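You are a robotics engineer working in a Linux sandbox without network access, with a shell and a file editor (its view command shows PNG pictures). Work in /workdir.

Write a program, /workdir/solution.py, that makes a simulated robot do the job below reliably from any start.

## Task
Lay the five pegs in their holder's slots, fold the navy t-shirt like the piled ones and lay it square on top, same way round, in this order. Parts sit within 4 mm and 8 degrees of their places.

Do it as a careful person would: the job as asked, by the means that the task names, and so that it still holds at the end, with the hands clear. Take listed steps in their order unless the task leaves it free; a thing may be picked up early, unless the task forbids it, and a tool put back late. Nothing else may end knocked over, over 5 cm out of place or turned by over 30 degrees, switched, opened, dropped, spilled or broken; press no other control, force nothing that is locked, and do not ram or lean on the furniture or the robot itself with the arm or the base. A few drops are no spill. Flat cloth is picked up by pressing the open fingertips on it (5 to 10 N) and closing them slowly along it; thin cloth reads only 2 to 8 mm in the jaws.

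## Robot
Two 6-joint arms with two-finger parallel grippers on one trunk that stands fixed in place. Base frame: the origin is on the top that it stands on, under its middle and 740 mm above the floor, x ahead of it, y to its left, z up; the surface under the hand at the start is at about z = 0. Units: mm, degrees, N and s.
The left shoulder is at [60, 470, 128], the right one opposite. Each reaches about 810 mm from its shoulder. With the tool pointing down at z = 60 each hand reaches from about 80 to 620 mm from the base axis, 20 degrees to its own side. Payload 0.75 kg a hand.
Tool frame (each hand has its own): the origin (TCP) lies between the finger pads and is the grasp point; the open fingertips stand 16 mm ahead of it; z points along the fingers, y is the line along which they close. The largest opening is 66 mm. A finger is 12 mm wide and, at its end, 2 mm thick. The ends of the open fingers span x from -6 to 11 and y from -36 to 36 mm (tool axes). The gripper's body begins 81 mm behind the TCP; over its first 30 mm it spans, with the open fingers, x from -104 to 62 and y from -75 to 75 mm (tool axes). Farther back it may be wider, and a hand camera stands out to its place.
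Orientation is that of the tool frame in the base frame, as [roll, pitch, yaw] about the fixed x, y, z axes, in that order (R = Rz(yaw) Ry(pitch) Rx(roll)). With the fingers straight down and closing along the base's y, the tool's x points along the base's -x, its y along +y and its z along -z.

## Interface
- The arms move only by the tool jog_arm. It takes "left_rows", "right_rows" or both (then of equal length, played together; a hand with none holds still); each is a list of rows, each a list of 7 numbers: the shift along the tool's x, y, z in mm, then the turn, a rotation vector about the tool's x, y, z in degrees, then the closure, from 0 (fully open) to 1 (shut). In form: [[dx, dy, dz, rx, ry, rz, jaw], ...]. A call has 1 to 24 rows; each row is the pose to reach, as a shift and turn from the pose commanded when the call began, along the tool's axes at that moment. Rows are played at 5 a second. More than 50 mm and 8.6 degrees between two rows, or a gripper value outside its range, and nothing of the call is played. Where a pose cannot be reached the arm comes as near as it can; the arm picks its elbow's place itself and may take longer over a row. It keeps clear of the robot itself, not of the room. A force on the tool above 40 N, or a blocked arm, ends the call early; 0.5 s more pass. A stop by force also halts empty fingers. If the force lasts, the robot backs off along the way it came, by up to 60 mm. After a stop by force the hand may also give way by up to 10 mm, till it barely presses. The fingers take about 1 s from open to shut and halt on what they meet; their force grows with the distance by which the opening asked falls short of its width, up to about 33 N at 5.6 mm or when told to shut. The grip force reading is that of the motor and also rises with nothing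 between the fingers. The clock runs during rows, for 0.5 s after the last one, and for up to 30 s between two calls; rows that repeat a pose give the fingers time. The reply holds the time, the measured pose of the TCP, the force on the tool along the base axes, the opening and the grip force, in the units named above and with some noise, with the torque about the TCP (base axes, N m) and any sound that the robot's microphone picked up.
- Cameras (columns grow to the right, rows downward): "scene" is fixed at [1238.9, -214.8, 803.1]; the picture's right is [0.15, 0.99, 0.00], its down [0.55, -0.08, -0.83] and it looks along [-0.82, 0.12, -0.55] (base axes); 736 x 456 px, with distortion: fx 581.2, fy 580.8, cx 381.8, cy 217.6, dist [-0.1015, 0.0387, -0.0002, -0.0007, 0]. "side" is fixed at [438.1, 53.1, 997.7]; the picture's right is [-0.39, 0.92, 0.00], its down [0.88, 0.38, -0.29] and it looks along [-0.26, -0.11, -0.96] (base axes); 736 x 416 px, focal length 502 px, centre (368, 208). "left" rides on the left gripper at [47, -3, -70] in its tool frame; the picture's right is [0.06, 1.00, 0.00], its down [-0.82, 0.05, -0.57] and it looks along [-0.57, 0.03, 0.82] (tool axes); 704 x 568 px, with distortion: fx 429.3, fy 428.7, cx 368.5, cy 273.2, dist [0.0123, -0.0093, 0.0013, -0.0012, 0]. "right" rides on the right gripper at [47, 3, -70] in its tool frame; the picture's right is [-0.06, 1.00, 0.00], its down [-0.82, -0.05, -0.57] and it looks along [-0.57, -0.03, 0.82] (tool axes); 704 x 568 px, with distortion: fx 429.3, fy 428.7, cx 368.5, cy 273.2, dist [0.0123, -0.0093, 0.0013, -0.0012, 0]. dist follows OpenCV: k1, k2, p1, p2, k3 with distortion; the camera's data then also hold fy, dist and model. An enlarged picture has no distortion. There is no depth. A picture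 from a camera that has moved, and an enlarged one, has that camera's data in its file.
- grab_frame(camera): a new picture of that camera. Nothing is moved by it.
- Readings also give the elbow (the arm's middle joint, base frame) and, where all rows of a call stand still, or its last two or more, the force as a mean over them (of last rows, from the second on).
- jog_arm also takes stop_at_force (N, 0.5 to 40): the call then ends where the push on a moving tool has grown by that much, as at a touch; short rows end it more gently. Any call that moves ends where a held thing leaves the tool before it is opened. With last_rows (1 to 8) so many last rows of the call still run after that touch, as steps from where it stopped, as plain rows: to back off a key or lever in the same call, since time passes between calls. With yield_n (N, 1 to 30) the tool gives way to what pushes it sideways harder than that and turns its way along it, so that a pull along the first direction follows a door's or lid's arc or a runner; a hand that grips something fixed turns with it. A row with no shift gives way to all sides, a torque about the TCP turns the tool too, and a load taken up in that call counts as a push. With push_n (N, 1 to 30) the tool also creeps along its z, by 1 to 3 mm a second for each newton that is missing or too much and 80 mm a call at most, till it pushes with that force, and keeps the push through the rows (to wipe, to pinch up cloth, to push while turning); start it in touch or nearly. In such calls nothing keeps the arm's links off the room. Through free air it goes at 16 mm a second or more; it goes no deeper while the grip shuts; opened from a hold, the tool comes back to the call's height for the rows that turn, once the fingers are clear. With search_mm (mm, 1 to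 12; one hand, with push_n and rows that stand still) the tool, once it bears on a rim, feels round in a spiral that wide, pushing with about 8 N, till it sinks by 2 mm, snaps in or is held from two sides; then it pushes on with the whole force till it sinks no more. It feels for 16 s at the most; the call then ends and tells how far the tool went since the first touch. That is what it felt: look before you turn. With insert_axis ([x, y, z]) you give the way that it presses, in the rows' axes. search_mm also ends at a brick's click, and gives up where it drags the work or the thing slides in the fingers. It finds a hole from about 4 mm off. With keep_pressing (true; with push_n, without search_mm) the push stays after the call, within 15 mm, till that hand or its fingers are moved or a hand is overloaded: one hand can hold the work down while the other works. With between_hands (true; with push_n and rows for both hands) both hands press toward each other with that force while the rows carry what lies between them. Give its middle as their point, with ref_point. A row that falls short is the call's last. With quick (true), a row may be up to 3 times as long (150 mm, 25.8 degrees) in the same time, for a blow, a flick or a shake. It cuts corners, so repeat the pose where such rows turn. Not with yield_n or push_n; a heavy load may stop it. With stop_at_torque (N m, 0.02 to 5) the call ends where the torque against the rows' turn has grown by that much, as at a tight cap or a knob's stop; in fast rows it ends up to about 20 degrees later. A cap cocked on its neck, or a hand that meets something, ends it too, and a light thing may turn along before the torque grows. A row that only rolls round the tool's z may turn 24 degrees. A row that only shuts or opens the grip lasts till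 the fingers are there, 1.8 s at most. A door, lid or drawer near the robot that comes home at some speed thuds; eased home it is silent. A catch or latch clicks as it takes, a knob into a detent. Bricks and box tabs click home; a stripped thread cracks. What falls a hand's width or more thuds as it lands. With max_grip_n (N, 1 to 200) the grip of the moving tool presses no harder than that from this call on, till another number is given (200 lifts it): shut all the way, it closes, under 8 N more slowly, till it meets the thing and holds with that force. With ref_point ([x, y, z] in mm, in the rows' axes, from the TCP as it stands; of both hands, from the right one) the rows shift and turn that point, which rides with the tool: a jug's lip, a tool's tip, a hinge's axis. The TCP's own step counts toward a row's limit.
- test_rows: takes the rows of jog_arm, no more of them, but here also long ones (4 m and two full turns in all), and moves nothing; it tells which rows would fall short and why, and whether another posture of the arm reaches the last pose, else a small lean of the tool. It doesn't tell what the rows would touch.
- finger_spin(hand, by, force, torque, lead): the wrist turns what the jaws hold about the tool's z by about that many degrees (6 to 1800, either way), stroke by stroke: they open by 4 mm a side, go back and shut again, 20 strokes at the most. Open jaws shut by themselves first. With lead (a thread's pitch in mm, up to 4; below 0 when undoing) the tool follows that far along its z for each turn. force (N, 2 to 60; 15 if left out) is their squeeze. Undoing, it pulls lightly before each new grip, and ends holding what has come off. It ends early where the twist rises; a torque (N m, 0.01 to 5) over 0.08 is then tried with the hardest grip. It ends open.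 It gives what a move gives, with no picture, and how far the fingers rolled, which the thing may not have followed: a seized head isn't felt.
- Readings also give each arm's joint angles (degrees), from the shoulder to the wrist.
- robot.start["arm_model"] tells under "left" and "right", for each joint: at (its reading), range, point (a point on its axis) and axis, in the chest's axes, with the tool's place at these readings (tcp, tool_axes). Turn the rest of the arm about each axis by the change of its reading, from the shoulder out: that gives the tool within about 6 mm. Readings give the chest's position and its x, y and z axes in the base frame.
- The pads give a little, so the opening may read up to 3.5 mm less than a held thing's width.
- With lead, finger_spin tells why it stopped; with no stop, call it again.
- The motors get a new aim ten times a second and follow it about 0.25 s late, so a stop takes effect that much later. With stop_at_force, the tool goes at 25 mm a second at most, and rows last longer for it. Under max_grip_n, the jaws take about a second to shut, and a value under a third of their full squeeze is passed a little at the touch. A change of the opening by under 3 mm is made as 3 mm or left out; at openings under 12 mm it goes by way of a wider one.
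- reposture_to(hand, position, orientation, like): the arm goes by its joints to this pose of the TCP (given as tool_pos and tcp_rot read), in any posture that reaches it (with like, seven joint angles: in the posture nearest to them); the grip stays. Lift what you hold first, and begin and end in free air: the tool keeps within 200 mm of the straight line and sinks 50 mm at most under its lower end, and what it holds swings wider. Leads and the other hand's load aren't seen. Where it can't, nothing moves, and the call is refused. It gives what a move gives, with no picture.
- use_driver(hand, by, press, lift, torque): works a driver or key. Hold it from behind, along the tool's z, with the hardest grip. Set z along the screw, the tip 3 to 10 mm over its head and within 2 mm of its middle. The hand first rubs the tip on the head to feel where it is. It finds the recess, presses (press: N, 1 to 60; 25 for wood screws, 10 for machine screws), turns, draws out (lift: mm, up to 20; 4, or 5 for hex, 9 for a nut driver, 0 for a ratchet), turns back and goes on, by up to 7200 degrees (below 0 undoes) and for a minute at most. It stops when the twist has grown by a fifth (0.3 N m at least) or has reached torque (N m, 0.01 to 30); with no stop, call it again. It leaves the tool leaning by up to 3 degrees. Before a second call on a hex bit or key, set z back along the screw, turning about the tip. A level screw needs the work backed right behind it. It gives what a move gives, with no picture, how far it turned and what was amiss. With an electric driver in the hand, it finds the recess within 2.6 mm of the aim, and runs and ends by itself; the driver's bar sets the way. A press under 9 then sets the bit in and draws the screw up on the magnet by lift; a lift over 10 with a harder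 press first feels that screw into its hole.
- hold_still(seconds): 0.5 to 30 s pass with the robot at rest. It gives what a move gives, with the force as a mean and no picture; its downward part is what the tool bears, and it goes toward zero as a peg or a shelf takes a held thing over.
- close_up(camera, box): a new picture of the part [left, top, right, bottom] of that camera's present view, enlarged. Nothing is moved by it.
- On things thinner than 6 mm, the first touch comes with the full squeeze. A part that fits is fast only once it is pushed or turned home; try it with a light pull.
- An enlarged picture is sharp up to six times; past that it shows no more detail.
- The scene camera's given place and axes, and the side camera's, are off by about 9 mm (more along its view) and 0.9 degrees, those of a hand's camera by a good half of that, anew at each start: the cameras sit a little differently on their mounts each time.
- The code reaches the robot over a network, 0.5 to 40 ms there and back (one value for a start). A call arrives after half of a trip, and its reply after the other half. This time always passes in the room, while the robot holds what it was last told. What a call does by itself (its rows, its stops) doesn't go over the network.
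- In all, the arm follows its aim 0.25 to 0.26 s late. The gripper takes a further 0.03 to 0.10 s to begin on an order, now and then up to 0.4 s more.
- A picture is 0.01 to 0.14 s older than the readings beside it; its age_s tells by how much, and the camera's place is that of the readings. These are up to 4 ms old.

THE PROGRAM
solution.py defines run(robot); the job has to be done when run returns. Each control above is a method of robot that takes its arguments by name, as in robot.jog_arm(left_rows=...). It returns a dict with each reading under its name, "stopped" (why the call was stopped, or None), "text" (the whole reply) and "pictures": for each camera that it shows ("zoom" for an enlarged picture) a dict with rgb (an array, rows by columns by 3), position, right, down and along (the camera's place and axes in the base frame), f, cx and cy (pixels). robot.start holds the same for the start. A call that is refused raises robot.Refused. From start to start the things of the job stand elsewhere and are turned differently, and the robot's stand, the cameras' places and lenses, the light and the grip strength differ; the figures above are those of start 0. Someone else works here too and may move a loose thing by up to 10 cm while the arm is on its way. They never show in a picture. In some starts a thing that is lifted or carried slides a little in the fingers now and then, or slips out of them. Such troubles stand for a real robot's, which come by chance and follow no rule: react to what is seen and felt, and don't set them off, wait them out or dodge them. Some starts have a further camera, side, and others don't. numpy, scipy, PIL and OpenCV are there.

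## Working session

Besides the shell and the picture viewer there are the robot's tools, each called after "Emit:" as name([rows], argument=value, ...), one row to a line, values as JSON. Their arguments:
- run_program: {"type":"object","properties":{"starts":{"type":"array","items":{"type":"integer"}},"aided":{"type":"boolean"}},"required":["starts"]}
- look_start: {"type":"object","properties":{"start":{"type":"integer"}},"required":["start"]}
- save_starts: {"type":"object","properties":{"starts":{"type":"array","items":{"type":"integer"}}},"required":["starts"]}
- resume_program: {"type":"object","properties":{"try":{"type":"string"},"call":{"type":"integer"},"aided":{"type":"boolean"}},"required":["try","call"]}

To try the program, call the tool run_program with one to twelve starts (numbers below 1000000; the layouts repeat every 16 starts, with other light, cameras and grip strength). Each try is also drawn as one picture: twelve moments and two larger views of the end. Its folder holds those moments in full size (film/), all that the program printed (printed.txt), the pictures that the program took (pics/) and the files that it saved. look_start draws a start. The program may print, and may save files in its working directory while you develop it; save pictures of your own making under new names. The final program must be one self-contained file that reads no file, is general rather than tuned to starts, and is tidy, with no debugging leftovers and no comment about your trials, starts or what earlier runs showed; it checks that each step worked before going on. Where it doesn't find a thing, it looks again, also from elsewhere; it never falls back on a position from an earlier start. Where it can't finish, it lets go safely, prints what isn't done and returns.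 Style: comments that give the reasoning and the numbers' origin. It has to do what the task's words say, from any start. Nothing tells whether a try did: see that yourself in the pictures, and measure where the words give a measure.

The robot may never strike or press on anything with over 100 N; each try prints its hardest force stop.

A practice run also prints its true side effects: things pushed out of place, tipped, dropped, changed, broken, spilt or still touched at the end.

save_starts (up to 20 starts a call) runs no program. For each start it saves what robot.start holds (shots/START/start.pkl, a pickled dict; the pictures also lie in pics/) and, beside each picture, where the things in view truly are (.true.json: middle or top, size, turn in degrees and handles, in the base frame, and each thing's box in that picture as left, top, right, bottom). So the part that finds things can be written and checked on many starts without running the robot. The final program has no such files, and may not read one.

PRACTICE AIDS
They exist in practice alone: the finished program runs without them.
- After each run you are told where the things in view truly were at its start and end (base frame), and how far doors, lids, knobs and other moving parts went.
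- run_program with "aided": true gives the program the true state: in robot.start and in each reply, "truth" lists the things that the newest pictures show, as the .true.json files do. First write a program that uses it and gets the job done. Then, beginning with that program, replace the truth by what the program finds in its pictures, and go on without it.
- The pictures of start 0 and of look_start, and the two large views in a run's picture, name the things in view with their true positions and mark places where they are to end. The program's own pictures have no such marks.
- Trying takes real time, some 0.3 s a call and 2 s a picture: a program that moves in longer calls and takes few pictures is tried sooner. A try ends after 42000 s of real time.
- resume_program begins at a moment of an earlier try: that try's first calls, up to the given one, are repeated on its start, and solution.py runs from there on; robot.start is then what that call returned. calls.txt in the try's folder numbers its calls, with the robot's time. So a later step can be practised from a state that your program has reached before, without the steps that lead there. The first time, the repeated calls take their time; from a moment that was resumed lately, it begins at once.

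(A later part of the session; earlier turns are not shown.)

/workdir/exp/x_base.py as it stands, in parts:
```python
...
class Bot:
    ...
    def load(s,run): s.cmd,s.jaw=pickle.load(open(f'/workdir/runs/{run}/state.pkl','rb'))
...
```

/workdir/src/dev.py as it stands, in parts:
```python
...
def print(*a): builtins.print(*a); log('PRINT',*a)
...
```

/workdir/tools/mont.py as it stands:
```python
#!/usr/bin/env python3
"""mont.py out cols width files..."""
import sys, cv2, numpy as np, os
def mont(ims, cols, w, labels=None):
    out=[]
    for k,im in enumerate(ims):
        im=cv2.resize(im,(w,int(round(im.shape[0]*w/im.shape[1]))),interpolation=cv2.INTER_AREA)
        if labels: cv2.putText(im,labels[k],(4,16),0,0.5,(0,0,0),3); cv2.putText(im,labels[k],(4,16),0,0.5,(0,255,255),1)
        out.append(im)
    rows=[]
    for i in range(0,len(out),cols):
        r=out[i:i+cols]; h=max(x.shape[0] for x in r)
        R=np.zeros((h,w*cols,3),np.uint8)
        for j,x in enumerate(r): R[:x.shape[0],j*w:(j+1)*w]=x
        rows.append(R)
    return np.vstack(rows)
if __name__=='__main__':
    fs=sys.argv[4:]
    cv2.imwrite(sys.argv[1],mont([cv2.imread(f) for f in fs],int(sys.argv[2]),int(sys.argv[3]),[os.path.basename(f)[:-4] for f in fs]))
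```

```bash
cd /workdir; cat src/30_sight.py src/40_calibration.py
```

```text
# ------------------------------------------------------------------ pictures

def picture_pose(picture):
    pose = frame(picture["position"])
    axes = np.column_stack([picture["right"], picture["down"], picture["along"]])
    pose[:3, :3] = Rotation.from_matrix(axes).as_matrix()
    return pose


def blurred(image, sigma):
    return cv2.GaussianBlur(np.asarray(image, np.float32), (0, 0), sigma)


def disc(radius):
    return cv2.getStructuringElement(cv2.MORPH_ELLIPSE, (2 * radius + 1,) * 2)


def grown(mask, radius):
    return cv2.dilate(mask.astype(np.uint8), disc(radius)) > 0


class Camera:
    """A camera with what has been learnt about it: its errors and its colour of wood."""

    def __init__(self, name, arm=None):
        self.name, self.arm = name, arm
        # A hand camera's errors are its arm's; the fixed one is off by 9 mm and 0.9 degrees.
        self.errors = arm.errors if arm else np.zeros(6)
        self.error_sizes = Arm.ERROR_SIZES if arm else np.array([8, 8, 14, 0.8, 0.8, 0.8])
        self.wood_samples = []
        self.fingers = None  # the pixels that the open fingers hide

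    def learn_wood(self, view):
        """The table is the only large thing with clearly less blue than red."""
        wood = (view.blueness < -0.45) & (view.smooth[..., 1] > 60)
        if wood.mean() > 0.1:
            self.wood_samples.append([np.median(view.redness[wood]),
                                      np.median(view.blueness[wood])])

    @property
    def wood(self):
        return np.median(self.wood_samples or [[0.28, -0.75]], axis=0)


class View:
    """One picture: its geometry, and its pixels sorted by colour.

    Exposure and colour cast differ between cameras, so colours are told apart by the
    logarithms of channel ratios, counted from those of the wood in the same camera.
    """

    def __init__(self, camera, picture):
        self.camera = camera
        self.rgb = picture["rgb"]
        self.matrix = np.array([[picture["f"], 0, picture["cx"]],
                                [0, picture.get("fy", picture["f"]), picture["cy"]], [0, 0, 1]])
        self.distortion = np.array(picture.get("dist", np.zeros(5)), float)
        self.given = picture_pose(picture)
        if camera.arm:
            self.joints = camera.arm.joints_for(self.given @ inverse(camera.arm.mount))
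            self.torques = weight_torques(self.joints)
        self.place()

    def pose_with(self, errors):
        arm = self.camera.arm
        if not arm:
            return nudged(self.given, errors)
        return nudged(arm.true_pose(self.joints, self.torques, errors) @ arm.mount, errors[15:])

    def place(self):
        """Apply the camera's errors as now known."""
        self.pose = self.pose_with(self.camera.errors)

    @property
    def tool(self):
        """The pose of the tool that carried the camera."""
        return self.camera.arm.true_pose(self.joints, self.torques, self.camera.errors)

    def project(self, points, pose=None):
        """Pixels of points; what lies behind or far beside the camera lands far outside."""
        pose = self.pose if pose is None else pose
        local = (np.asarray(points, float) - pose[:3, 3]) @ pose[:3, :3]
        depth = np.maximum(local[..., 2], 1e-3)
        x, y = np.clip(local[..., 0] / depth, -1.5, 1.5), np.clip(local[..., 1] / depth, -1.5, 1.5)
        k1, k2, p1, p2 = self.distortion[:4]
        square = x * x + y * y
        gain = 1 + k1 * square + k2 * square ** 2
        bent = np.stack([x * gain + 2 * p1 * x * y + p2 * (square + 2 * x * x),
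                         y * gain + p1 * (square + 2 * y * y) + 2 * p2 * x * y], -1)
        return bent * np.diag(self.matrix)[:2] + self.matrix[:2, 2]

    def locate(self, pixels, z):
        """Where the pixels' rays meet the level z."""
        pixels = np.asarray(pixels, float).reshape(-1, 1, 2)
        rays = at_height(cv2.undistortPoints(pixels, self.matrix, self.distortion)[:, 0], 1)
        rays = rays @ self.pose[:3, :3].T
        eye = self.pose[:3, 3]
        return eye + rays * ((z - eye[2]) / np.minimum(rays[:, 2], -1e-3))[:, None]

    def pixels_per_mm(self, point):
        return self.matrix[0, 0] / max(20.0, (point - self.pose[:3, 3]) @ self.pose[:3, 2])

    def sample(self, image, points):
        """The image's values at a grid of points; zero outside the picture."""
        pixels = self.project(points).astype(np.float32)
        return cv2.remap(np.asarray(image, np.float32), pixels[..., 0], pixels[..., 1],
                         cv2.INTER_LINEAR)

    @cached_property
    def smooth(self):
        return blurred(self.rgb, 0.7) + 4  # the 4 keeps grain in the dark from making colour

    @cached_property
    def redness(self):
        return np.log(self.smooth[..., 0] / self.smooth[..., 1])

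    @cached_property
    def blueness(self):
        return np.log(self.smooth[..., 2] / self.smooth[..., 0])

    @cached_property
    def lit(self):
        """Not the black arms, the navy cloth or deep shadow."""
        red = self.smooth[..., 0]
        return red > 0.26 * np.percentile(red[::4, ::4], 90)

    @cached_property
    def orange(self):
        """From 0 for wood to 1 for a peg, which is about 0.45 redder."""
        return np.clip((self.redness - self.camera.wood[0] - 0.1) / 0.25, 0, 1) * self.lit

    @cached_property
    def pale_orange(self):
        """The same for a peg off the wood, whose faces pale where they mirror the holder."""
        return np.clip((self.redness - self.camera.wood[0] - 0.04) / 0.15, 0, 1) * self.lit

    @cached_property
    def grey(self):
        """The holder and the top of the pile, which are about 0.55 bluer than wood."""
        return (self.blueness > self.camera.wood[1] + 0.3) & self.lit & ~self.navy

    @cached_property
    def navy(self):
        return blurred(self.blueness, 0.8) > self.camera.wood[1] + 0.85


# ------------------------------------------------- finding pegs and the holder

# Both as measured in the hand camera. The holder's x runs along its slots.
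HOLDER_SIZE = np.array([92.0, 176.0])
RIM = 15.0
SLOT_SIZE = np.array([80.0, 26.0])
SLOT_OFFSETS = 34.0 * np.arange(-2, 3)
SLOT_FLOOR = 6.0
# A peg lies on its side, nose along +x. Its silhouette is made of the jaws and the two
# prongs, each convex and 13 mm high; its core holds the grey spring, gaps and pale faces.
PEG_LENGTH, PEG_HEIGHT = 76.2, 16.0
PEG_BOTTOM, PEG_TOP = 1.6, 14.4
PEG_PARTS = ([(-3.5, 7.45), (20, 8.5), (38.1, 5), (38.1, -5), (20, -8.5), (-3.5, -7.45)],
             [(-38.1, 11.4), (-3.5, 7.45), (-3.5, 2.85), (-38.1, 7.8)],
             [(-38.1, -11.4), (-3.5, -7.45), (-3.5, -2.85), (-38.1, -7.8)])
PEG_CORE = ([(-35, 8.3), (-3.5, 5), (-3.5, -5), (-35, -8.3)],
            [(-3.5, 5), (20, 5.8), (35, 2.6), (35, -2.6), (20, -5.8), (-3.5, -5)])
# Where things may be: x and y from, x and y to.
WORK_AREA = np.array([[20.0, -640.0], [640.0, 820.0]])


def in_work_area(place):
    return bool(np.all((WORK_AREA[0] < place[:2]) & (place[:2] < WORK_AREA[1])))


class PegPatch:
    """The part of a picture round a peg, at 1 px per mm, to match a peg's silhouette with."""

    FINE = 4  # silhouettes are drawn this much finer and then averaged down

    def __init__(self, view, centre, reach=75, lowest=PEG_BOTTOM, pale=False):
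        """What is below lowest on the peg may be hidden, and counts neither way."""
        self.view, self.lowest = view, lowest
        self.scale = 1 / view.pixels_per_mm(centre)
        self.size = 2 * reach
        self.shift = reach - self.scale * view.project(centre)
        warp = np.column_stack([np.eye(2) * self.scale, self.shift])
        self.orange, self.known = (
            cv2.warpAffine(blurred(image, max(0.3, 0.4 / self.scale)), warp, (self.size,) * 2)
            for image in (view.pale_orange if pale else view.orange, view.lit))

    def draw(self, pose, parts=PEG_PARTS, lowest=None):
        canvas = np.zeros((self.size * self.FINE,) * 2, np.uint8)
        for part in parts:
            solid = np.vstack([at_height(part, lowest or self.lowest), at_height(part, PEG_TOP)])
            pixels = self.view.project(carry(pose, solid)) * self.scale + self.shift
            fine = np.round(16 * ((pixels + 0.5) * self.FINE - 0.5)).astype(np.int32)
            cv2.fillConvexPoly(canvas, cv2.convexHull(fine), 255, shift=4)
        return cv2.resize(canvas, (self.size,) * 2, interpolation=cv2.INTER_AREA) / np.float32(255)

    def search(self, centre):
        """The level pose that covers most orange and least else, in steps of 15 degrees."""
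        evidence = blurred(2 * self.orange - self.known, 1.5)
        best, margin = (-np.inf, None), self.size // 2 - 50
        for yaw in range(0, 360, 15):
            pose = flat(centre, yaw, centre[2] - PEG_HEIGHT / 2)
            template = self.draw(pose)[margin:-margin, margin:-margin]
            _, score, _, corner = cv2.minMaxLoc(cv2.matchTemplate(evidence, template, cv2.TM_CCORR))
            if score > best[0]:
                pixel = self.view.project(centre) + (np.array(corner) - margin) / self.scale
                best = (score, flat(self.view.locate(pixel, centre[2])[0], yaw, pose[2, 3]))
        return best[1]

    def weight(self, pose, sigma):
        """Which pixels count: not those of other pegs, and in the end only the outline."""
        whole, drawn = self.draw(pose, lowest=PEG_BOTTOM), self.draw(pose)
        weight = grown(drawn > 0.5, int(2 * sigma + 1)) * (1 - whole + drawn)
        return weight * (1 - self.draw(pose, PEG_CORE, PEG_BOTTOM) * (sigma < 2.5))

    def judge(self, pose):
        """The share of the silhouette that is orange, and of a band round it that is not."""
        drawn, whole = self.draw(pose), self.draw(pose, lowest=PEG_BOTTOM) > 0.5
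        band = (grown(whole, 5) & ~grown(whole, 2)) * self.known
        return (float((drawn * self.orange).sum() / max(drawn.sum(), 1)),
                1 - float((band * self.orange).sum() / max(band.sum(), 1)))


def fit_peg(patches, pose, sizes):
    """Gauss-Newton on the silhouettes; sizes tell how far each number may be off."""
    sizes = np.array(sizes, float)
    free, change = np.flatnonzero(sizes), np.zeros(6)
    for sigma in (3, 3, 2, 1.3, 1, 0.8, 0.8):
        weights = [patch.weight(nudged(pose, change), sigma) for patch in patches]

        def misfit(trial):
            return np.concatenate([
                blurred(weight * (patch.draw(nudged(pose, trial)) * patch.known - patch.orange),
                        sigma).ravel() for patch, weight in zip(patches, weights)])
        slopes = np.column_stack([misfit(change + delta) - misfit(change - delta)
                                  for delta in 0.5 * np.eye(6)[free]])
        prior = 3 / sizes[free] ** 2
        change[free] -= np.linalg.solve(slopes.T @ slopes + np.diag(prior),
                                        slopes.T @ misfit(change) + prior * change[free])
    return nudged(pose, change)


def find_pegs(view, least=0.6):
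    """Pegs lying on the table, as (pose, share of it that is seen)."""
    solid = grown(view.orange > 0.6, 1).astype(np.uint8)
    count, labels, stats, middles = cv2.connectedComponentsWithStats(solid)
    pegs = []
    for label in range(1, count):
        centre = view.locate(middles[label], PEG_HEIGHT / 2)[0]
        # A peg covers 900 to 1900 mm2, by the view; two may touch.
        area = stats[label, cv2.CC_STAT_AREA] / view.pixels_per_mm(centre) ** 2
        if not (in_work_area(centre) and 300 < area < 5000):
            continue
        patch = PegPatch(view, centre, reach=100 if area > 2000 else 75)
        for _ in range(2):
            pose = fit_peg([patch], patch.search(centre), (15, 15, 0, 0, 0, 15))
            seen, clear = patch.judge(pose)
            if seen < least or clear < 0.7:
                break
            if all(norm(pose[:2, 3] - other[:2, 3]) > 12 for other, _ in pegs):
                pegs.append((pose, seen))
            if area < 2000:
                break
            rest = ~grown(patch.draw(pose) > 0.5, 1)
            patch.orange, patch.known = patch.orange * rest, patch.known * rest
    return pegs


def rim_edges():
    """Points along the edges of the holder's top, and the way from the rim across each."""
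    points, normals = [], []
    outlines = [(0, HOLDER_SIZE, 1)] + [(offset, SLOT_SIZE, -1) for offset in SLOT_OFFSETS]
    for (offset, size, outward), axis, side in itertools.product(outlines, (0, 1), (-1, 1)):
        across, along = side * np.eye(3)[axis], np.eye(3)[1 - axis]
        half = size[1 - axis] / 2 - 4
        for place in np.linspace(-half, half, int(half / 2.5) + 1):
            points.append(across * size[axis] / 2 + along * place + (0, offset, RIM))
            normals.append(across * outward)
    return np.array(points), np.array(normals)


def fit_holder(view, pose, sizes, ranges=(4, 3, 2, 1.5, 1)):
    """Fit the rims' edges, searched for within ranges (mm) of where they should be.

    Returns the pose and the edge points that bear it out, or None.
    """
    points, normals = rim_edges()
    sizes, change = np.array(sizes, float) + 1e-4, np.zeros(6)
    # The rims are the bluest thing about; an edge against a peg is no rim's.
    blue = np.log(view.smooth[..., 2])
    blocked = grown(view.pale_orange > 0.7, 2).astype(np.float32)
    for reach in ranges:
        now = nudged(pose, change)
        reach = max(reach, 2 / view.pixels_per_mm(now[:3, 3]))
        offsets = np.linspace(-reach, reach, 25)
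        lines = carry(now, points[:, None] + offsets[:, None] * normals[:, None])
        pixels = view.project(lines)
        drop = -np.gradient(map_coordinates(blue, pixels.T[::-1], order=1).T, axis=1)
        drop = cv2.blur(drop, (3, 1))
        edge, every = drop.argmax(1), np.arange(len(points))
        found = pixels[every, edge]
        usable = ((edge > 0) & (edge < 24) & (np.maximum(drop, 0).sum(1) > 0.08)
                  & (map_coordinates(blocked, found.T[::-1], order=1, cval=1) < 0.5)
                  & (view.sample(view.grey, lines[:, :1])[:, 0] > 0.5))
        if usable.sum() < 25:
            return None
        along = view.project(carry(now, points + np.cross(normals, (0, 0, 1)))) - pixels[:, 12]
        across = along[usable, ::-1] * (1, -1) / np.linalg.norm(along[usable], axis=1)[:, None]
        noise = max(0.4, 0.2 * view.pixels_per_mm(now[:3, 3]))

        def misfit(trial):
            shown = view.project(carry(nudged(pose, trial), points[usable]))
            return ((shown - found[usable]) * across).sum(1) / noise
        change = sizes * least_squares(lambda scaled: np.r_[misfit(scaled * sizes), 3 * scaled],
                                       change / sizes, loss="soft_l1", f_scale=1.5).x
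    good = np.abs(misfit(change)) < 2
    if good.mean() < 0.6 or (np.abs(normals[usable][good]).sum(0)[:2] < 4).any():
        return None
    return nudged(pose, change), points[usable][good]


def search_holder(view, area=WORK_AREA):
    """The holder's rough pose: bright rims in a grey oblong, in the picture seen from above."""
    cell = 2.0
    grid = np.stack(np.meshgrid(*(np.arange(low, high, cell) for low, high in area.T)), -1)
    grid = at_height(grid, RIM)
    known = view.sample(view.lit & (view.orange < 0.5), grid)
    blue = view.sample(np.log(view.smooth[..., 2]), grid)
    ridges = np.clip(blue - blurred(blue * known, 2.5) / (blurred(known, 2.5) + 1e-3), -0.15, 0.15)
    grey = view.sample(view.grey, grid)
    layers = np.dstack([ridges * grey / 0.15, 2 * grey - known]).astype(np.float32)
    half = 56
    local = cell * np.stack(np.meshgrid(*[np.arange(-half, half + 1)] * 2), -1)
    best = (0, None)
    for yaw in range(0, 180, 4):
        x, y = np.abs(local @ toward(yaw)), np.abs(local @ toward(yaw + 90))
        beyond = np.maximum(x - HOLDER_SIZE[0] / 2, y - HOLDER_SIZE[1] / 2)
        slot = (x < SLOT_SIZE[0] / 2) & (np.abs(wrap(y, 34)) < SLOT_SIZE[1] / 2)
        rims = (beyond < 0) & ~slot
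        template = np.dstack([4 * (rims - blurred(rims, 2.5)) * (beyond < 0),
                              1.0 * (beyond < 0) - 2 * ((beyond > 0) & (beyond < 14))])
        scores = cv2.matchTemplate(layers, template.astype(np.float32), cv2.TM_CCORR)
        _, score, _, (column, row) = cv2.minMaxLoc(scores)
        if score > best[0]:
            best = (score, flat(grid[row + half, column + half], yaw))
    return best[1]


def find_holder(view, near=None, sizes=(8, 8, 3, 0.7, 0.7, 5)):
    """The holder's pose and its edge points that were seen, or None."""
    area = WORK_AREA if near is None else near[:2, 3] + np.array([[-240], [240]])
    rough = search_holder(view, area)
    return None if rough is None else fit_holder(view, rough, sizes)


# --------------------------------------------------------------- calibration

# The way from a hand's camera through between its fingertips, in the tool frame.
SIGHT_LINE = np.array([-0.45, 0, 0.89])
POLE_CLEARANCE = 150.0  # the trunk is a pole on the base axis; a hand is 104 mm to its side


def vantage(arm, target, distance, turn=0.0, lean=0.0):
    """A step that shows the target between the open fingers, this far beyond them.

    turn counts from the arm's bearing, and lean away from its shoulder.
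    """
    bearing = arm.bearing(target)
    for extra in sorted(range(-30, 60, 3), key=abs):
        leaned = (lean + extra) * toward(bearing)
        sight = tool_pose((0, 0, 0), bearing + turn, leaned)[:3, :3] @ SIGHT_LINE
        tip = at_height(target, 0) - distance * sight
        if (tip[2] > 130 and tip[0] > 90 and norm(tip[:2]) > POLE_CLEARANCE + 30
                and norm(tip[:2] - arm.shoulder[:2]) > 190
                and arm.reaches(tool_pose(tip, bearing + turn, leaned))):
            return step(tip, bearing + turn, leaned, FULL_OPENING)
    return None


def fingertip_corners(dark):
    """Pixels of the two corners of each fingertip, from the mask of the open fingers."""
    rows, columns = np.nonzero(dark)
    pixels, corners = np.column_stack([columns, rows]), []
    for inward, half in ((1, columns < dark.shape[1] / 2), (-1, columns >= dark.shape[1] / 2)):
        finger = pixels[half & (rows < dark.shape[0] / 2)]
        for way in ((0.8 * inward, -0.6), (inward, 0.12)):
            reach = finger @ way
            corners.append(finger[reach > reach.max() - 0.7].mean(0) + 0.7 * np.array(way))
    return np.array(corners)


class Eyes:
    """The three cameras that every start has, and the errors of their readings.

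    The readings put a hand's camera up to 6 degrees wrong. Pegs and holder lie still on
    the table, so seeing them from several postures tells those errors, by least squares.
    """

    def __init__(self, robot, hands):
        self.robot = robot
        self.cameras = {arm.name: Camera(arm.name, arm) for arm in hands.both}
        self.cameras["scene"] = Camera("scene")
        for name, camera in self.cameras.items():
            camera.learn_wood(View(camera, robot.start["pictures"][name]))
        self.views = []
        self.landmarks = []  # (kind, [x, y, yaw])
        self.sightings = []  # (view, landmark's number, its points, their pixels, noise in px)
        self.fingertips = {}  # camera: (view, points in the tool frame, their pixels)

    def look(self, name):
        picture = self.robot.grab_frame(camera=name)["pictures"][name]
        return View(self.cameras[name], picture)

    def study(self, view):
        """Add what a view shows to the evidence, and improve the errors by it."""
        view.camera.learn_wood(view)
        self.views.append(view)
        self._record(view)
        self._solve()

    def conclude(self):
        """Find the fingertips, then measure all views anew with the errors taken out."""
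        for camera in self.cameras.values():
            views = [view for view in self.views if view.camera is camera]
            if camera.arm and len(views) > 2:
                self._find_fingers(camera, views)
        self._solve()
        self.sightings = []
        for view in self.views:
            self._record(view)
        self._solve()

    def holder(self):
        poses = [flat(place, place[2]) for kind, place in self.landmarks if kind == "holder"]
        return poses[-1] if poses else None

    def pegs(self):
        return [place[:2] for kind, place in self.landmarks if kind == "peg"]

    def _find_fingers(self, camera, views):
        # The fingers are what stays dark, and in place, in every picture.
        shades = [view.smooth[..., 0] / np.percentile(view.smooth[::4, ::4, 0], 90)
                  for view in views]
        dark = np.sort(shades, axis=0)[-2] < 0.55
        _, labels = cv2.connectedComponents(dark.astype(np.uint8))
        middle = dark.shape[0] // 2
        dark &= np.isin(labels, labels[middle - 40:middle + 80, [0, -1]])
        camera.fingers = grown(dark, 4)
        points = [(TIP[0] + along, side * FULL_OPENING / 2, TIP[2])
                  for side in (-1, 1) for along in (4.9, -4.9)]
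        try:
            pixels = fingertip_corners(dark)
        except ValueError:
            return
        if np.abs(views[0].project(carry(views[0].tool, points)) - pixels).max() < 80:
            self.fingertips[camera] = (views[0], np.array(points), pixels)

    def _record(self, view):
        seen = []
        for pose, share in find_pegs(view, least=0.72):
            seen.append(("peg", pose, np.array([(-25.0, 0, 8), (25, 0, 8)]), 1.0))
        found = find_holder(view, sizes=(8, 8, 15, 3, 3, 5))
        if found and len(found[1]) > 110:
            pose, edges = found
            corners = edges[[np.argmax(edges @ (x, y, 0)) for x in (-1, 1) for y in (-1, 1)]]
            seen.append(("holder", pose, corners, 0.3))
        for (kind, pose, points, blur), number in zip(seen, self._identify(seen)):
            pixels = view.project(carry(pose, points))
            if number is None:
                number = len(self.landmarks)
                self.landmarks.append((kind, np.array([*pose[:2, 3], yaw_of(pose)])))
            elif abs(wrap(yaw_of(pose) - self.landmarks[number][1][2])) > 90:
                points = points * (-1, -1, 1)  # the holder looks the same from both sides
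            noise = 0.3 + blur * view.pixels_per_mm(pose[:3, 3])
            self.sightings.append((view, number, points, pixels, noise))

    def _identify(self, seen):
        """Each thing's landmark, under the one shift of the view that pairs up most."""
        pairs = [(index, number, place[:2] - pose[:2, 3])
                 for index, (kind, pose, _, _) in enumerate(seen)
                 for number, (sort, place) in enumerate(self.landmarks)
                 if kind == sort and norm(place[:2] - pose[:2, 3]) < 80
                 and abs(wrap(place[2] - yaw_of(pose), 360 if kind == "peg" else 180)) < 14]
        best, numbers = 0, {}
        for _, _, shift in pairs:
            agreed = {index: number for index, number, gap in pairs if norm(gap - shift) < 28}
            if len(agreed) - norm(shift) / 90 > best:
                best, numbers = len(agreed) - norm(shift) / 90, agreed
        return [numbers.get(index) for index in range(len(seen))]

    def _solve(self):
        cameras = list(self.cameras.values())
        sizes = np.concatenate([camera.error_sizes for camera in cameras])
        cuts = np.cumsum([len(camera.errors) for camera in cameras])

        def misfit(unknowns):
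            scaled, places = unknowns[:cuts[-1]], unknowns[cuts[-1]:].reshape(-1, 3)
            errors = dict(zip(cameras, np.split(scaled * sizes, cuts[:-1])))
            poses = {view: view.pose_with(errors[view.camera]) for view in self.views}
            things = [flat(place, place[2]) for place in places]
            terms = [(view.project(carry(things[number], points), poses[view]) - pixels) / noise
                     for view, number, points, pixels, noise in self.sightings]
            for camera, (view, points, pixels) in self.fingertips.items():
                mount = nudged(camera.arm.mount, errors[camera][15:])
                terms.append((view.project(points, mount) - pixels) / 1.5)
            terms = np.concatenate([np.zeros((0, 2))] + terms)
            # Far misses count for little: the thing may have been moved in between.
            misses = np.linalg.norm(terms, axis=1, keepdims=True) + 1e-9
            return np.r_[(terms * 3 * np.sqrt(np.log1p((misses / 3) ** 2)) / misses).ravel(), scaled]

        guess = np.concatenate([camera.errors / camera.error_sizes for camera in cameras]
                               + [place for _, place in self.landmarks])
        result = least_squares(misfit, guess, max_nfev=25, ftol=1e-3)
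        log("solve", len(self.sightings), len(self.landmarks), round(result.cost, 1), result.nfev)  #dev
        errors = np.split(result.x[:cuts[-1]] * sizes, cuts[:-1])
        for camera, solved in zip(cameras, errors):
            camera.errors[:] = solved
        for (_, place), solved in zip(self.landmarks, result.x[cuts[-1]:].reshape(-1, 3)):
            place[:] = solved
        for view in self.views:
            view.place()


class Cell:
    """The robot with its hands and eyes."""

    # Views for the calibration, as distance, turn and lean: the wrist's errors only part
    # from the camera's when it rolls, and the shoulder's from the elbow's when the reach varies.
    STUDY_VIEWS = ((330, 0, 0), (270, 80, 0), (200, 0, -25), (270, -80, 0), (220, -140, 20),
                   (380, 0, 25), (200, 30, 10))

    def __init__(self, robot):
        self.robot = robot
        self.hands = Hands(robot)
        self.eyes = Eyes(robot, self.hands)
        self.left, self.right = self.hands.both

    def rest_step(self, arm):
        """Ahead of the arm's own shoulder and high: clear of the other arm and of the view."""
        return step((270, arm.side * 500, 300), 0, (0, 0), FULL_OPENING)

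    def rest(self, *arms):
        """Raise these hands and take them aside."""
        paths = {}
        for arm in arms:
            if norm(arm.aim["tip"] - self.rest_step(arm)["tip"]) > 1:
                paths[arm] = [self.rise_step(arm), self.rest_step(arm)]
        if paths:
            self.hands.move(paths, stride=46)

    def rise_step(self, arm, height=130):
        tip = arm.aim["tip"]
        return step(at_height(tip, max(tip[2], height)))

    def view_from(self, arm, pose_step):
        # The step is held for two rows more, since a picture is older than its readings.
        self.hands.go(arm, self.rise_step(arm), pose_step, step(rows=2), stride=46)
        return self.eyes.look(arm.name)

    def look_at(self, place, distance):
        """A view of a place on the table by the hand on whose side it is."""
        arm = self.left if place[1] > 0 else self.right
        self.rest(self.hands.other(arm))
        return self.view_from(arm, vantage(arm, place, distance) or self.rest_step(arm))

    def let_go(self):
        """Lower what a hand still holds, open the fingers and rise."""
        for arm in self.hands.both:
            if arm.aim["opening"] < 5 and arm.width > 0.8:
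                self.hands.go(arm, step(at_height(arm.aim["tip"], 25)), stop_at_force=15)
            if arm.aim["opening"] < 30:
                self.hands.go(arm, step(opening=30))
            self.hands.go(arm, self.rise_step(arm))

    def calibrate(self):
        for arm in self.hands.both:
            self.hands.anchor(arm)
        self.rest(*self.hands.both)
        self.eyes.study(self.eyes.look("scene"))
        for arm in self.hands.both:
            for number, (distance, turn, lean) in enumerate(self.STUDY_VIEWS):
                target = self._study_target(arm, number)
                pose_step = vantage(arm, target, distance, turn * arm.side, lean)
                if pose_step:
                    self.eyes.study(self.view_from(arm, pose_step))
            self.rest(arm)
        self.eyes.conclude()
        log_calibration(self)  #dev

    def _study_target(self, arm, number):
        """The holder or the nearest pegs by turns; failing both, the table ahead."""
        holder, pegs = self.eyes.holder(), self.eyes.pegs()
        if holder is not None and number % 3 != 1 and norm(holder[:2, 3] - arm.shoulder[:2]) < 680:
            return holder[:2, 3]
        pegs.sort(key=lambda place: norm(place - arm.shoulder[:2]))
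        return np.mean(pegs[:3], axis=0) if pegs else np.array([350, 150.0 * arm.side])
```

```bash
cd /workdir; cat exp/e14.py exp/e15.py exp/e16.py; cat tools/top.py tools/see.sh tools/show.sh; ls runs
```

```text
def fold(arm,edge,way,q,yaw,bite,out,height,**kw):
    op=bite+out; p=np.array(edge[:2],float)+(0,way*(bite-out)/2)-(6*toward(yaw))
    pinch({arm:(p,yaw)},high=60,opening=op,least=.8,**kw); a=arm.tip[:2]; q=np.array(q,float)
    mv({arm:arc(a,q,height,14)},stride=28); log('FOLD',a,q,arm.tip,arm.width)
    mv({arm:[step(opening=30,rows=2),step(at_height(q+(0,way*(bite+10)),14),rows=3),step(at_height(q+(0,way*(bite+10)),70))]})
def main(robot):
    boot(robot,'026_start0/s2')
    fold(R,(400,-158),1,(398,95),0,32,8,95)
    mv({R:[step((250,-250,150),120)]},stride=48)
    fold(L,(395,332),-1,(395,70),0,32,8,95)
    mv({L:[step((250,400,150),-120)]},stride=48); snap('scene','side'); save('s0')
    C,_=shirt()
    fold(R,C[1]+(8,0,0),1,(100,52),180,26,10,65)
    mv({R:[step((300,-250,150),60)]},stride=48)
    fold(L,C[0]+(8,0,0),-1,(95,116),-180,26,10,65)
    mv({L:[step((250,400,150),-60)]},stride=48); snap('scene','side'); save('s1')
def main(robot):
    boot(robot,'029_start0/s1')
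    pinch({L:((112,156),-90),R:((110,10),90)},opening=44,high=80,want=32)
    mv({a:arc(a.tip,(492,y),150,22,8) for a,y in((L,L.tip[1]-10),(R,R.tip[1]-14))},stride=35); log('W',L.width,R.width)
    release(L,R,opening=40); mv({R:[cell.rest_step(R)],L:[step((300,350,200))]},stride=48)
    snap('scene','side'); save('s1')
    v=cell.eyes.look('side' if 0 else 'scene'); e=edge_at(v,(310,68),(-1,0),z=14); log('EDGE',e)
    pinch({L:((e[0]+15,68),-90)},opening=52,high=70,want=0,z=4,least=1); cell.eyes.look('left'); save('s2')
    mv({L:[step((380,68,130)),step((470,68,270)),step((400,200,310)),step((250,497,300),-86),step(rows=3)]},stride=35)
    snap('scene','side'); log('W',L.width); save('s3')
    mv({L:[step((290,499,262)),step((420,508,165)),step((528,516,58))]},stride=25)
    snap('scene'); release(L,opening=40); mv({L:[step((250,300,300))]},stride=48); snap('scene')
    cell.view_from(L,vantage(L,(412,508),300)); save('s4')
def main(robot):
    boot(robot,'029_start0/s1')
    pinch({L:((497,152),-90),R:((495,-24),90)},opening=48,high=70,want=26); yl,yr=L.tip[1],R.tip[1]
    mv({a:[step((520,y+8,100)),step((540,y+12,195)),step((520,y+12,182)),step((443,y+12,190)),step((335,y+12,155)),step((268,y+12,75)),step((252,y+12,26))] for a,y in((L,yl+2),(R,yr-2))},stride=35); log('W',L.width,R.width)
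    snap('side')
    mv({a:[step(opening=30,rows=2),step(a.aim['tip']+(-35,0,4),rows=3),step(a.aim['tip']+(-35,0,80))] for a in(L,R)})
    mv({R:[cell.rest_step(R)],L:[step((300,350,200),0)]},stride=48)
    snap('scene','side'); save('s1')
    v=cell.eyes.look('scene'); P=navy_points(v,z=14); c=P.mean(0); e=edge_at(v,(c[0],180),(0,1),z=14); log('EDGE',c,e)
    scoop(L,e,(0,-1)); cell.eyes.look('left'); save('s2')
    mv({L:[step((380,215,35)),step((415,270,50)),step((420,330,110)),step((418,420,135),4)]},stride=25)
    snap('scene','side'); log('W',L.width); save('s3')
    mv({L:[step((416,455,110)),step((413,500,62)),step((406,592,52))]},stride=25)
    snap('scene'); mv({L:[step(L.aim['tip']+(0,-8,10),opening=26,rows=2),step(L.aim['tip']+(0,40,22)),step(L.aim['tip']+(0,40,100))]}); mv({L:[step((250,300,300),0,(0,0))]},stride=48); snap('scene')
    cell.view_from(L,vantage(L,(412,508),300)); save('s4')
#!/usr/bin/env python3
"""top.py run state cols call... : top-down maps (x down, y right, 100 mm grid) of pictures by call number -> v/m.png; env Z, BOX=x0,x1,y0,y1, RES"""
exec(open('/workdir/tools/lib.py').read())
from pic import pics
def topdown(v,z=3,box=(0,660,-350,750),res=0.8,gain=1.5):
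    xs=np.arange(box[0],box[1],1/res); ys=np.arange(box[2],box[3],1/res)
    g=np.stack(np.meshgrid(xs,ys,indexing='ij'),-1)
    im=v.sample(v.rgb[...,::-1],at_height(g,z)); im=(255*(im.clip(0,255)/255)**(1/gain)).astype('u1')
    o=im.copy()
    for x in range(int(np.ceil(box[0]/100))*100,box[1],100):
        r=int((x-box[0])*res); cv2.line(o,(0,r),(o.shape[1],r),(255,255,255),1); cv2.putText(im,str(x),(2,r-2),0,0.4,(0,255,255),1); cv2.putText(o,str(x),(2,r-2),0,0.4,(0,255,255),1)
    for y in range(int(np.ceil(box[2]/100))*100,box[3],100):
        c=int((y-box[2])*res); cv2.line(o,(c,0),(c,o.shape[0]),(255,255,255),1); cv2.putText(im,str(y),(c+2,o.shape[0]-4),0,0.4,(0,255,255),1); cv2.putText(o,str(y),(c+2,o.shape[0]-4),0,0.4,(0,255,255),1)
    return cv2.addWeighted(im,.75,o,.25,0)
def anyview(r,f):
    n=os.path.basename(f)[:-4].split('_')[1]
    if n=='zoom': r.cams['zoom']=r.cams['scene']
    if n not in r.cams: r.cams[n]=Camera(n)
    return r.view(f)
if __name__=='__main__':
    r=Run(sys.argv[1],sys.argv[2]); P=pics(sys.argv[1]); want=[]
    for a in sys.argv[4:]:
        lo,_,hi=a.partition('-'); want+=[c for c in P if int(lo)<=c<=int(hi or lo)]
    box=[int(x) for x in os.environ.get('BOX','0,660,-350,750').split(',')]
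    ims=[topdown(anyview(r,P[c]),float(os.environ.get('Z',3)),box,float(os.environ.get('RES',.7))) for c in want]
    cv2.imwrite('/workdir/v/m.png',mont(ims,int(sys.argv[3]),ims[0].shape[1],[str(c) for c in want])); print(want)
#!/bin/bash
# see.sh state [box] : short log; hand pictures + top-down maps of the fixed cameras of the newest run -> v/m.png
cd /workdir; r=${RUN:-$(ls runs | sort | tail -1)}; date; echo $r; grep -v "^friction\|^    pic\|^    t=" runs/$r/log.txt | cut -c1-${CUT:-190}; grep '!!' runs/$r/log.txt | cut -c1-230; grep "^    t=" runs/$r/log.txt | tail -1 | cut -c1-40
python3 - "$r" "$1" "${2:-0,660,-250,400}" <<'PY'
import sys; sys.path.insert(0,'/workdir/tools'); A=sys.argv[1:]; sys.argv=sys.argv[:1]
from top import *
run,state,box=A; box=[int(x) for x in box.split(',')]
r=Run(run,state) if '/' not in state else Run(*state.split('/')); P=pics(run); ims=[]; W=int(os.environ.get('W',480))
for c,f in P.items():
    if ('scene' in f or 'side' in f) and str(c) not in os.environ.get('RAW','').split(): ims.append(topdown(anyview(r,f),float(os.environ.get('Z',6)),box,W/(box[3]-box[2]),1.8))
    else: ims.append((255*(cv2.imread(f)/255.)**.65).astype('u1'))
cv2.imwrite('/workdir/v/m.png',mont(ims,min(len(ims),1920//W),W,[str(c) for c in P]))
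PY
#!/bin/bash
# show.sh [cols] [width]: log + pictures of the newest run
cd /workdir; r=$(ls runs | sort | tail -1); date; echo $r; cut -c1-${CUT:-190} runs/$r/log.txt | grep -v "^friction\|^    pic" ; python3 tools/pic.py $r ${1:-3} ${2:-620} 0-9999
002_start13
003_start13
004_start0
004_start10
004_start13
004_start7
005_start0
006_start0
007_start0
008_start0
008_start3
008_start5
008_start8
009_start0
009_start7
010_start0
010_start5
011_start0
011_start1
011_start10
011_start13
011_start14
011_start15
011_start2
011_start3
011_start4
011_start6
011_start7
011_start8
012_start0
012_start1
012_start6
012_start7
013_start13
013_start2
013_start3
013_start4
013_start5
013_start9
014_start0
015_start0
016_start0
017_start0
018_start0
019_start0
020_start0
021_start0
022_start0
023_start0
024_start0
025_start0
026_start0
027_start0
028_start0
029_start0
030_start0
031_start0
```

View /workdir/start0/pics/000_scene.png

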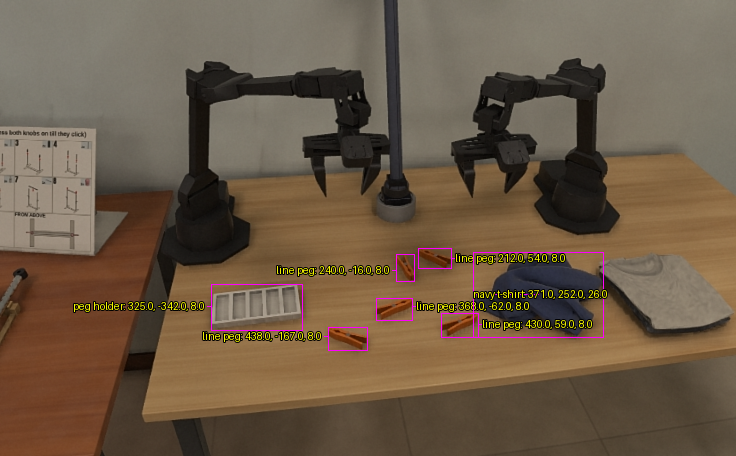

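View /workdir/start0/pics/000_side.png

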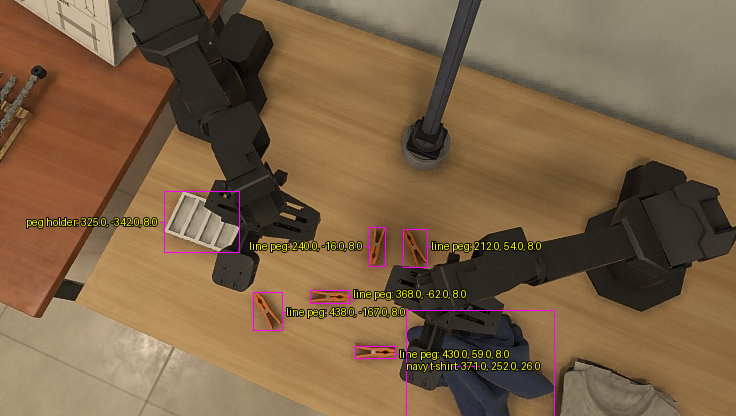

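```bash
cd /workdir; ls runs/030_start0 runs/030_start0/pics; grep -v "^friction" runs/030_start0/log.txt | cut -c1-200; cat shots/0/pics/000_scene.true.json | python3 -c "
import json,sys
for t in json.load(sys.stdin):
    if 'peg' not in t['name']: print(t)"; cat tools/pic.py; python3 tools/pic.py 030_start0 3 640 0-9999
```

```text
runs/030_start0:
calls.txt
film
film.png
log.txt
pics
printed.txt
s1.pkl
s2.pkl
s3.pkl
s4.pkl
solution.py

runs/030_start0/pics:
302_side.json
302_side.png
310_scene.json
310_scene.png
311_side.json
311_side.png
312_scene.json
312_scene.png
316_left.json
316_left.png
319_scene.json
319_scene.png
320_side.json
320_side.png
322_scene.json
322_scene.png
325_scene.json
325_scene.png
327_left.json
327_left.png
    t=444.4 w=578 #254 n=11 l tip=[111.5 161.5  10.9] miss=[-0.5  5.5 -5.1] F=[-0.3 -0.9  1.2] w=44.4
    t=444.4 w=578 #254 n=11 r tip=[100.4   9.3  11.1] miss=[-9.6 -0.7 -4.9] F=[-0.1  0.5  1.8] w=43.8
    t=445.2 w=586 #255 n=1 l tip=[112.7 157.2   6.1] miss=[ 0.7  1.2 -0.9] F=[-0.4  4.1  5.9] w=44.4
    t=445.2 w=586 #255 n=1 r tip=[103.1  11.9   6.4] miss=[-6.9  1.9 -0.6] F=[ 0.3 -0.4  3.1] w=43.8
    t=452.7 w=686 #256 n=6 l tip=[115.4 153.5   6.6] miss=[ 3.4 -2.5 -0.4] F=[0.5 2.1 6.9] w=6.3
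    t=452.7 w=686 #256 n=6 r tip=[102.1  21.6   5.7] miss=[-7.9 11.6 -1.3] F=[ 0.4 -3.6  8.2] w=5.6
PINCH 0 7.5 [('left', 6.3, array([115.4, 153.5,   6.6]), array([ 3.4, -2.5]), 32), ('right', 5.6, array([102.1,  21.6,   5.7]), array([-7.9, 11.6]), 32)]
    t=457.4 w=742 #257 n=20 l tip=[490.2 138.8  17.7] miss=[-1.8 -4.7 -4.3] F=[-5.2  2.7  2.7] w=5.9
    t=457.4 w=742 #257 n=20 r tip=[488.1  13.4  22. ] miss=[-3.9  5.8  0. ] F=[-5.7 -4.6  0.9] w=3.5
W 5.9 3.5
    t=459.3 w=766 #258 n=6 l tip=[491.3 141.  104.4] miss=[-0.7 -2.6 -7.6] F=[-0.1 -0.5 -2. ] w=39.9
    t=459.3 w=766 #258 n=6 r tip=[490.4  13.5 110.2] miss=[-1.6  5.9 -1.8] F=[-7.  -5.7  0.3] w=40.2
    t=462.7 w=775 #259 n=14 r tip=[ 275.3 -493.4  303.9] miss=[5.3 6.6 3.9] F=[ 0.7  0.2 -2.2] w=64.8
    t=462.7 w=775 #259 n=14 l tip=[302.2 350.1 196.7] miss=[ 2.2  0.1 -3.3] F=[ 3.  -0.5  1.3] w=39.9
    pic 260 scene
    pic 261 side
  SHIRT [[546, 89, 4], [510, 53, 53], [377, 64, 17], [412, 114, 18]] [522.0, 61.0, 2.0] 0.25 53.0
SAVED s1 after call 261
    pic 262 scene
EDGE [305.5  68. ]
    t=465.4 w=782 #263 n=10 l tip=[316.3  68.3  17.1] miss=[-4.2  0.3 -2.9] F=[ 0.8 -0.3  1.2] w=51.4
    t=466.1 w=789 #264 n=1 l tip=[317.   69.1   7.3] miss=[-3.5  1.1 -3.7] F=[-1.4  1.1  3.2] w=51.4
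    t=473.7 w=902 #265 n=7 l tip=[323.7  63.9   5.5] miss=[ 3.2 -4.1 -5.5] F=[-0.2  1.1  8.1] w=6.3
PINCH 0 7.6 [('left', 6.3, array([323.7,  63.9,   5.5]), array([ 3.2, -4.1]), 0)]
    pic 266 left
SAVED s2 after call 266
    t=479.1 w=955 #267 n=24 l tip=[265.4 466.3 299.8] miss=[ 0.4 -1.  -1.2] F=[2.2 0.4 1.7] w=3.5
    t=480.4 w=966 #268 n=4 l tip=[251.5 495.9 299.1] miss=[ 1.5 -1.1 -0.9] F=[ 1.8 -0.2  1.2] w=3.5
    pic 269 scene
    pic 270 side
  SHIRT [[262, 572, 38], [289, 499, 57], [274, 516, 211], [239, 533, 158]] [282.0, 486.0, 85.0] 0.11 318.0
W 3.5
SAVED s3 after call 270
    t=484.5 w=1013 #271 n=17 l tip=[526.2 514.8  53.5] miss=[-1.8 -1.2 -4.5] F=[-4.9  0.5  1.2] w=3.5
    pic 272 scene
  SHIRT [[283, 578, 39], [338, 491, 53], [432, 522, 49], [392, 562, 68]] [346.0, 460.0, 63.0] 0.23 96.0
    t=486.5 w=1036 #273 n=6 l tip=[528.1 514.6 138.3] miss=[ 0.1 -1.4 -9.7] F=[-0.4 -0.6 -2. ] w=40.2
    t=489.0 w=1039 #274 n=10 l tip=[248.6 298.8 300.5] miss=[-1.4 -1.2  0.5] F=[ 0.6  0.3 -2.7] w=40.2
    pic 275 scene
  SHIRT [[283, 578, 39], [336, 491, 52], [432, 522, 49], [392, 563, 68]] [344.0, 459.0, 61.0] 0.24 96.0
    t=492.8 w=1043 #276 n=16 l tip=[278.4 491.7 262.6] miss=[ 0.6 -1.8 -4.4] F=[ 0.6 -0.1  2.2] w=64.0
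    pic 277 left
SAVED s4 after call 277
#!/usr/bin/env python3
"""pic.py run cols width call... : montage of the pictures taken at these call numbers (a-b ranges allowed)"""
import sys, glob, re, cv2
sys.path.insert(0,'/workdir/tools')
from mont import mont
def pics(run):
    d=f'/workdir/runs/{run}'
    calls=[int(l.split()[1]) for l in open(d+'/log.txt') if l.strip().startswith('pic ')]
    fs=[f for f in sorted(glob.glob(d+'/pics/*.png'),key=lambda f:int(f.split('/')[-1].split('_')[0])) if not f.split('/')[-1].startswith('000')]
    return dict(zip(calls,fs[-len(calls):] if len(fs)>len(calls) else fs))
if __name__=='__main__':
    P=pics(sys.argv[1]); want=[]
    for a in sys.argv[4:]:
        lo,_,hi=a.partition('-'); want+=[c for c in P if int(lo)<=c<=int(hi or lo)]
    cv2.imwrite('/workdir/v/m.png',mont([cv2.imread(P[c]) for c in want],int(sys.argv[2]),int(sys.argv[3]),[str(c) for c in want])); print(want)
[260, 261, 262, 266, 269, 270, 272, 275, 277]Traceback (most recent call last):
  File "<string>", line 4, in <module>
    if 'peg' not in t['name']: print(t)
                    ~^^^^^^^^
TypeError: string indices must be integers, not 'str'
```

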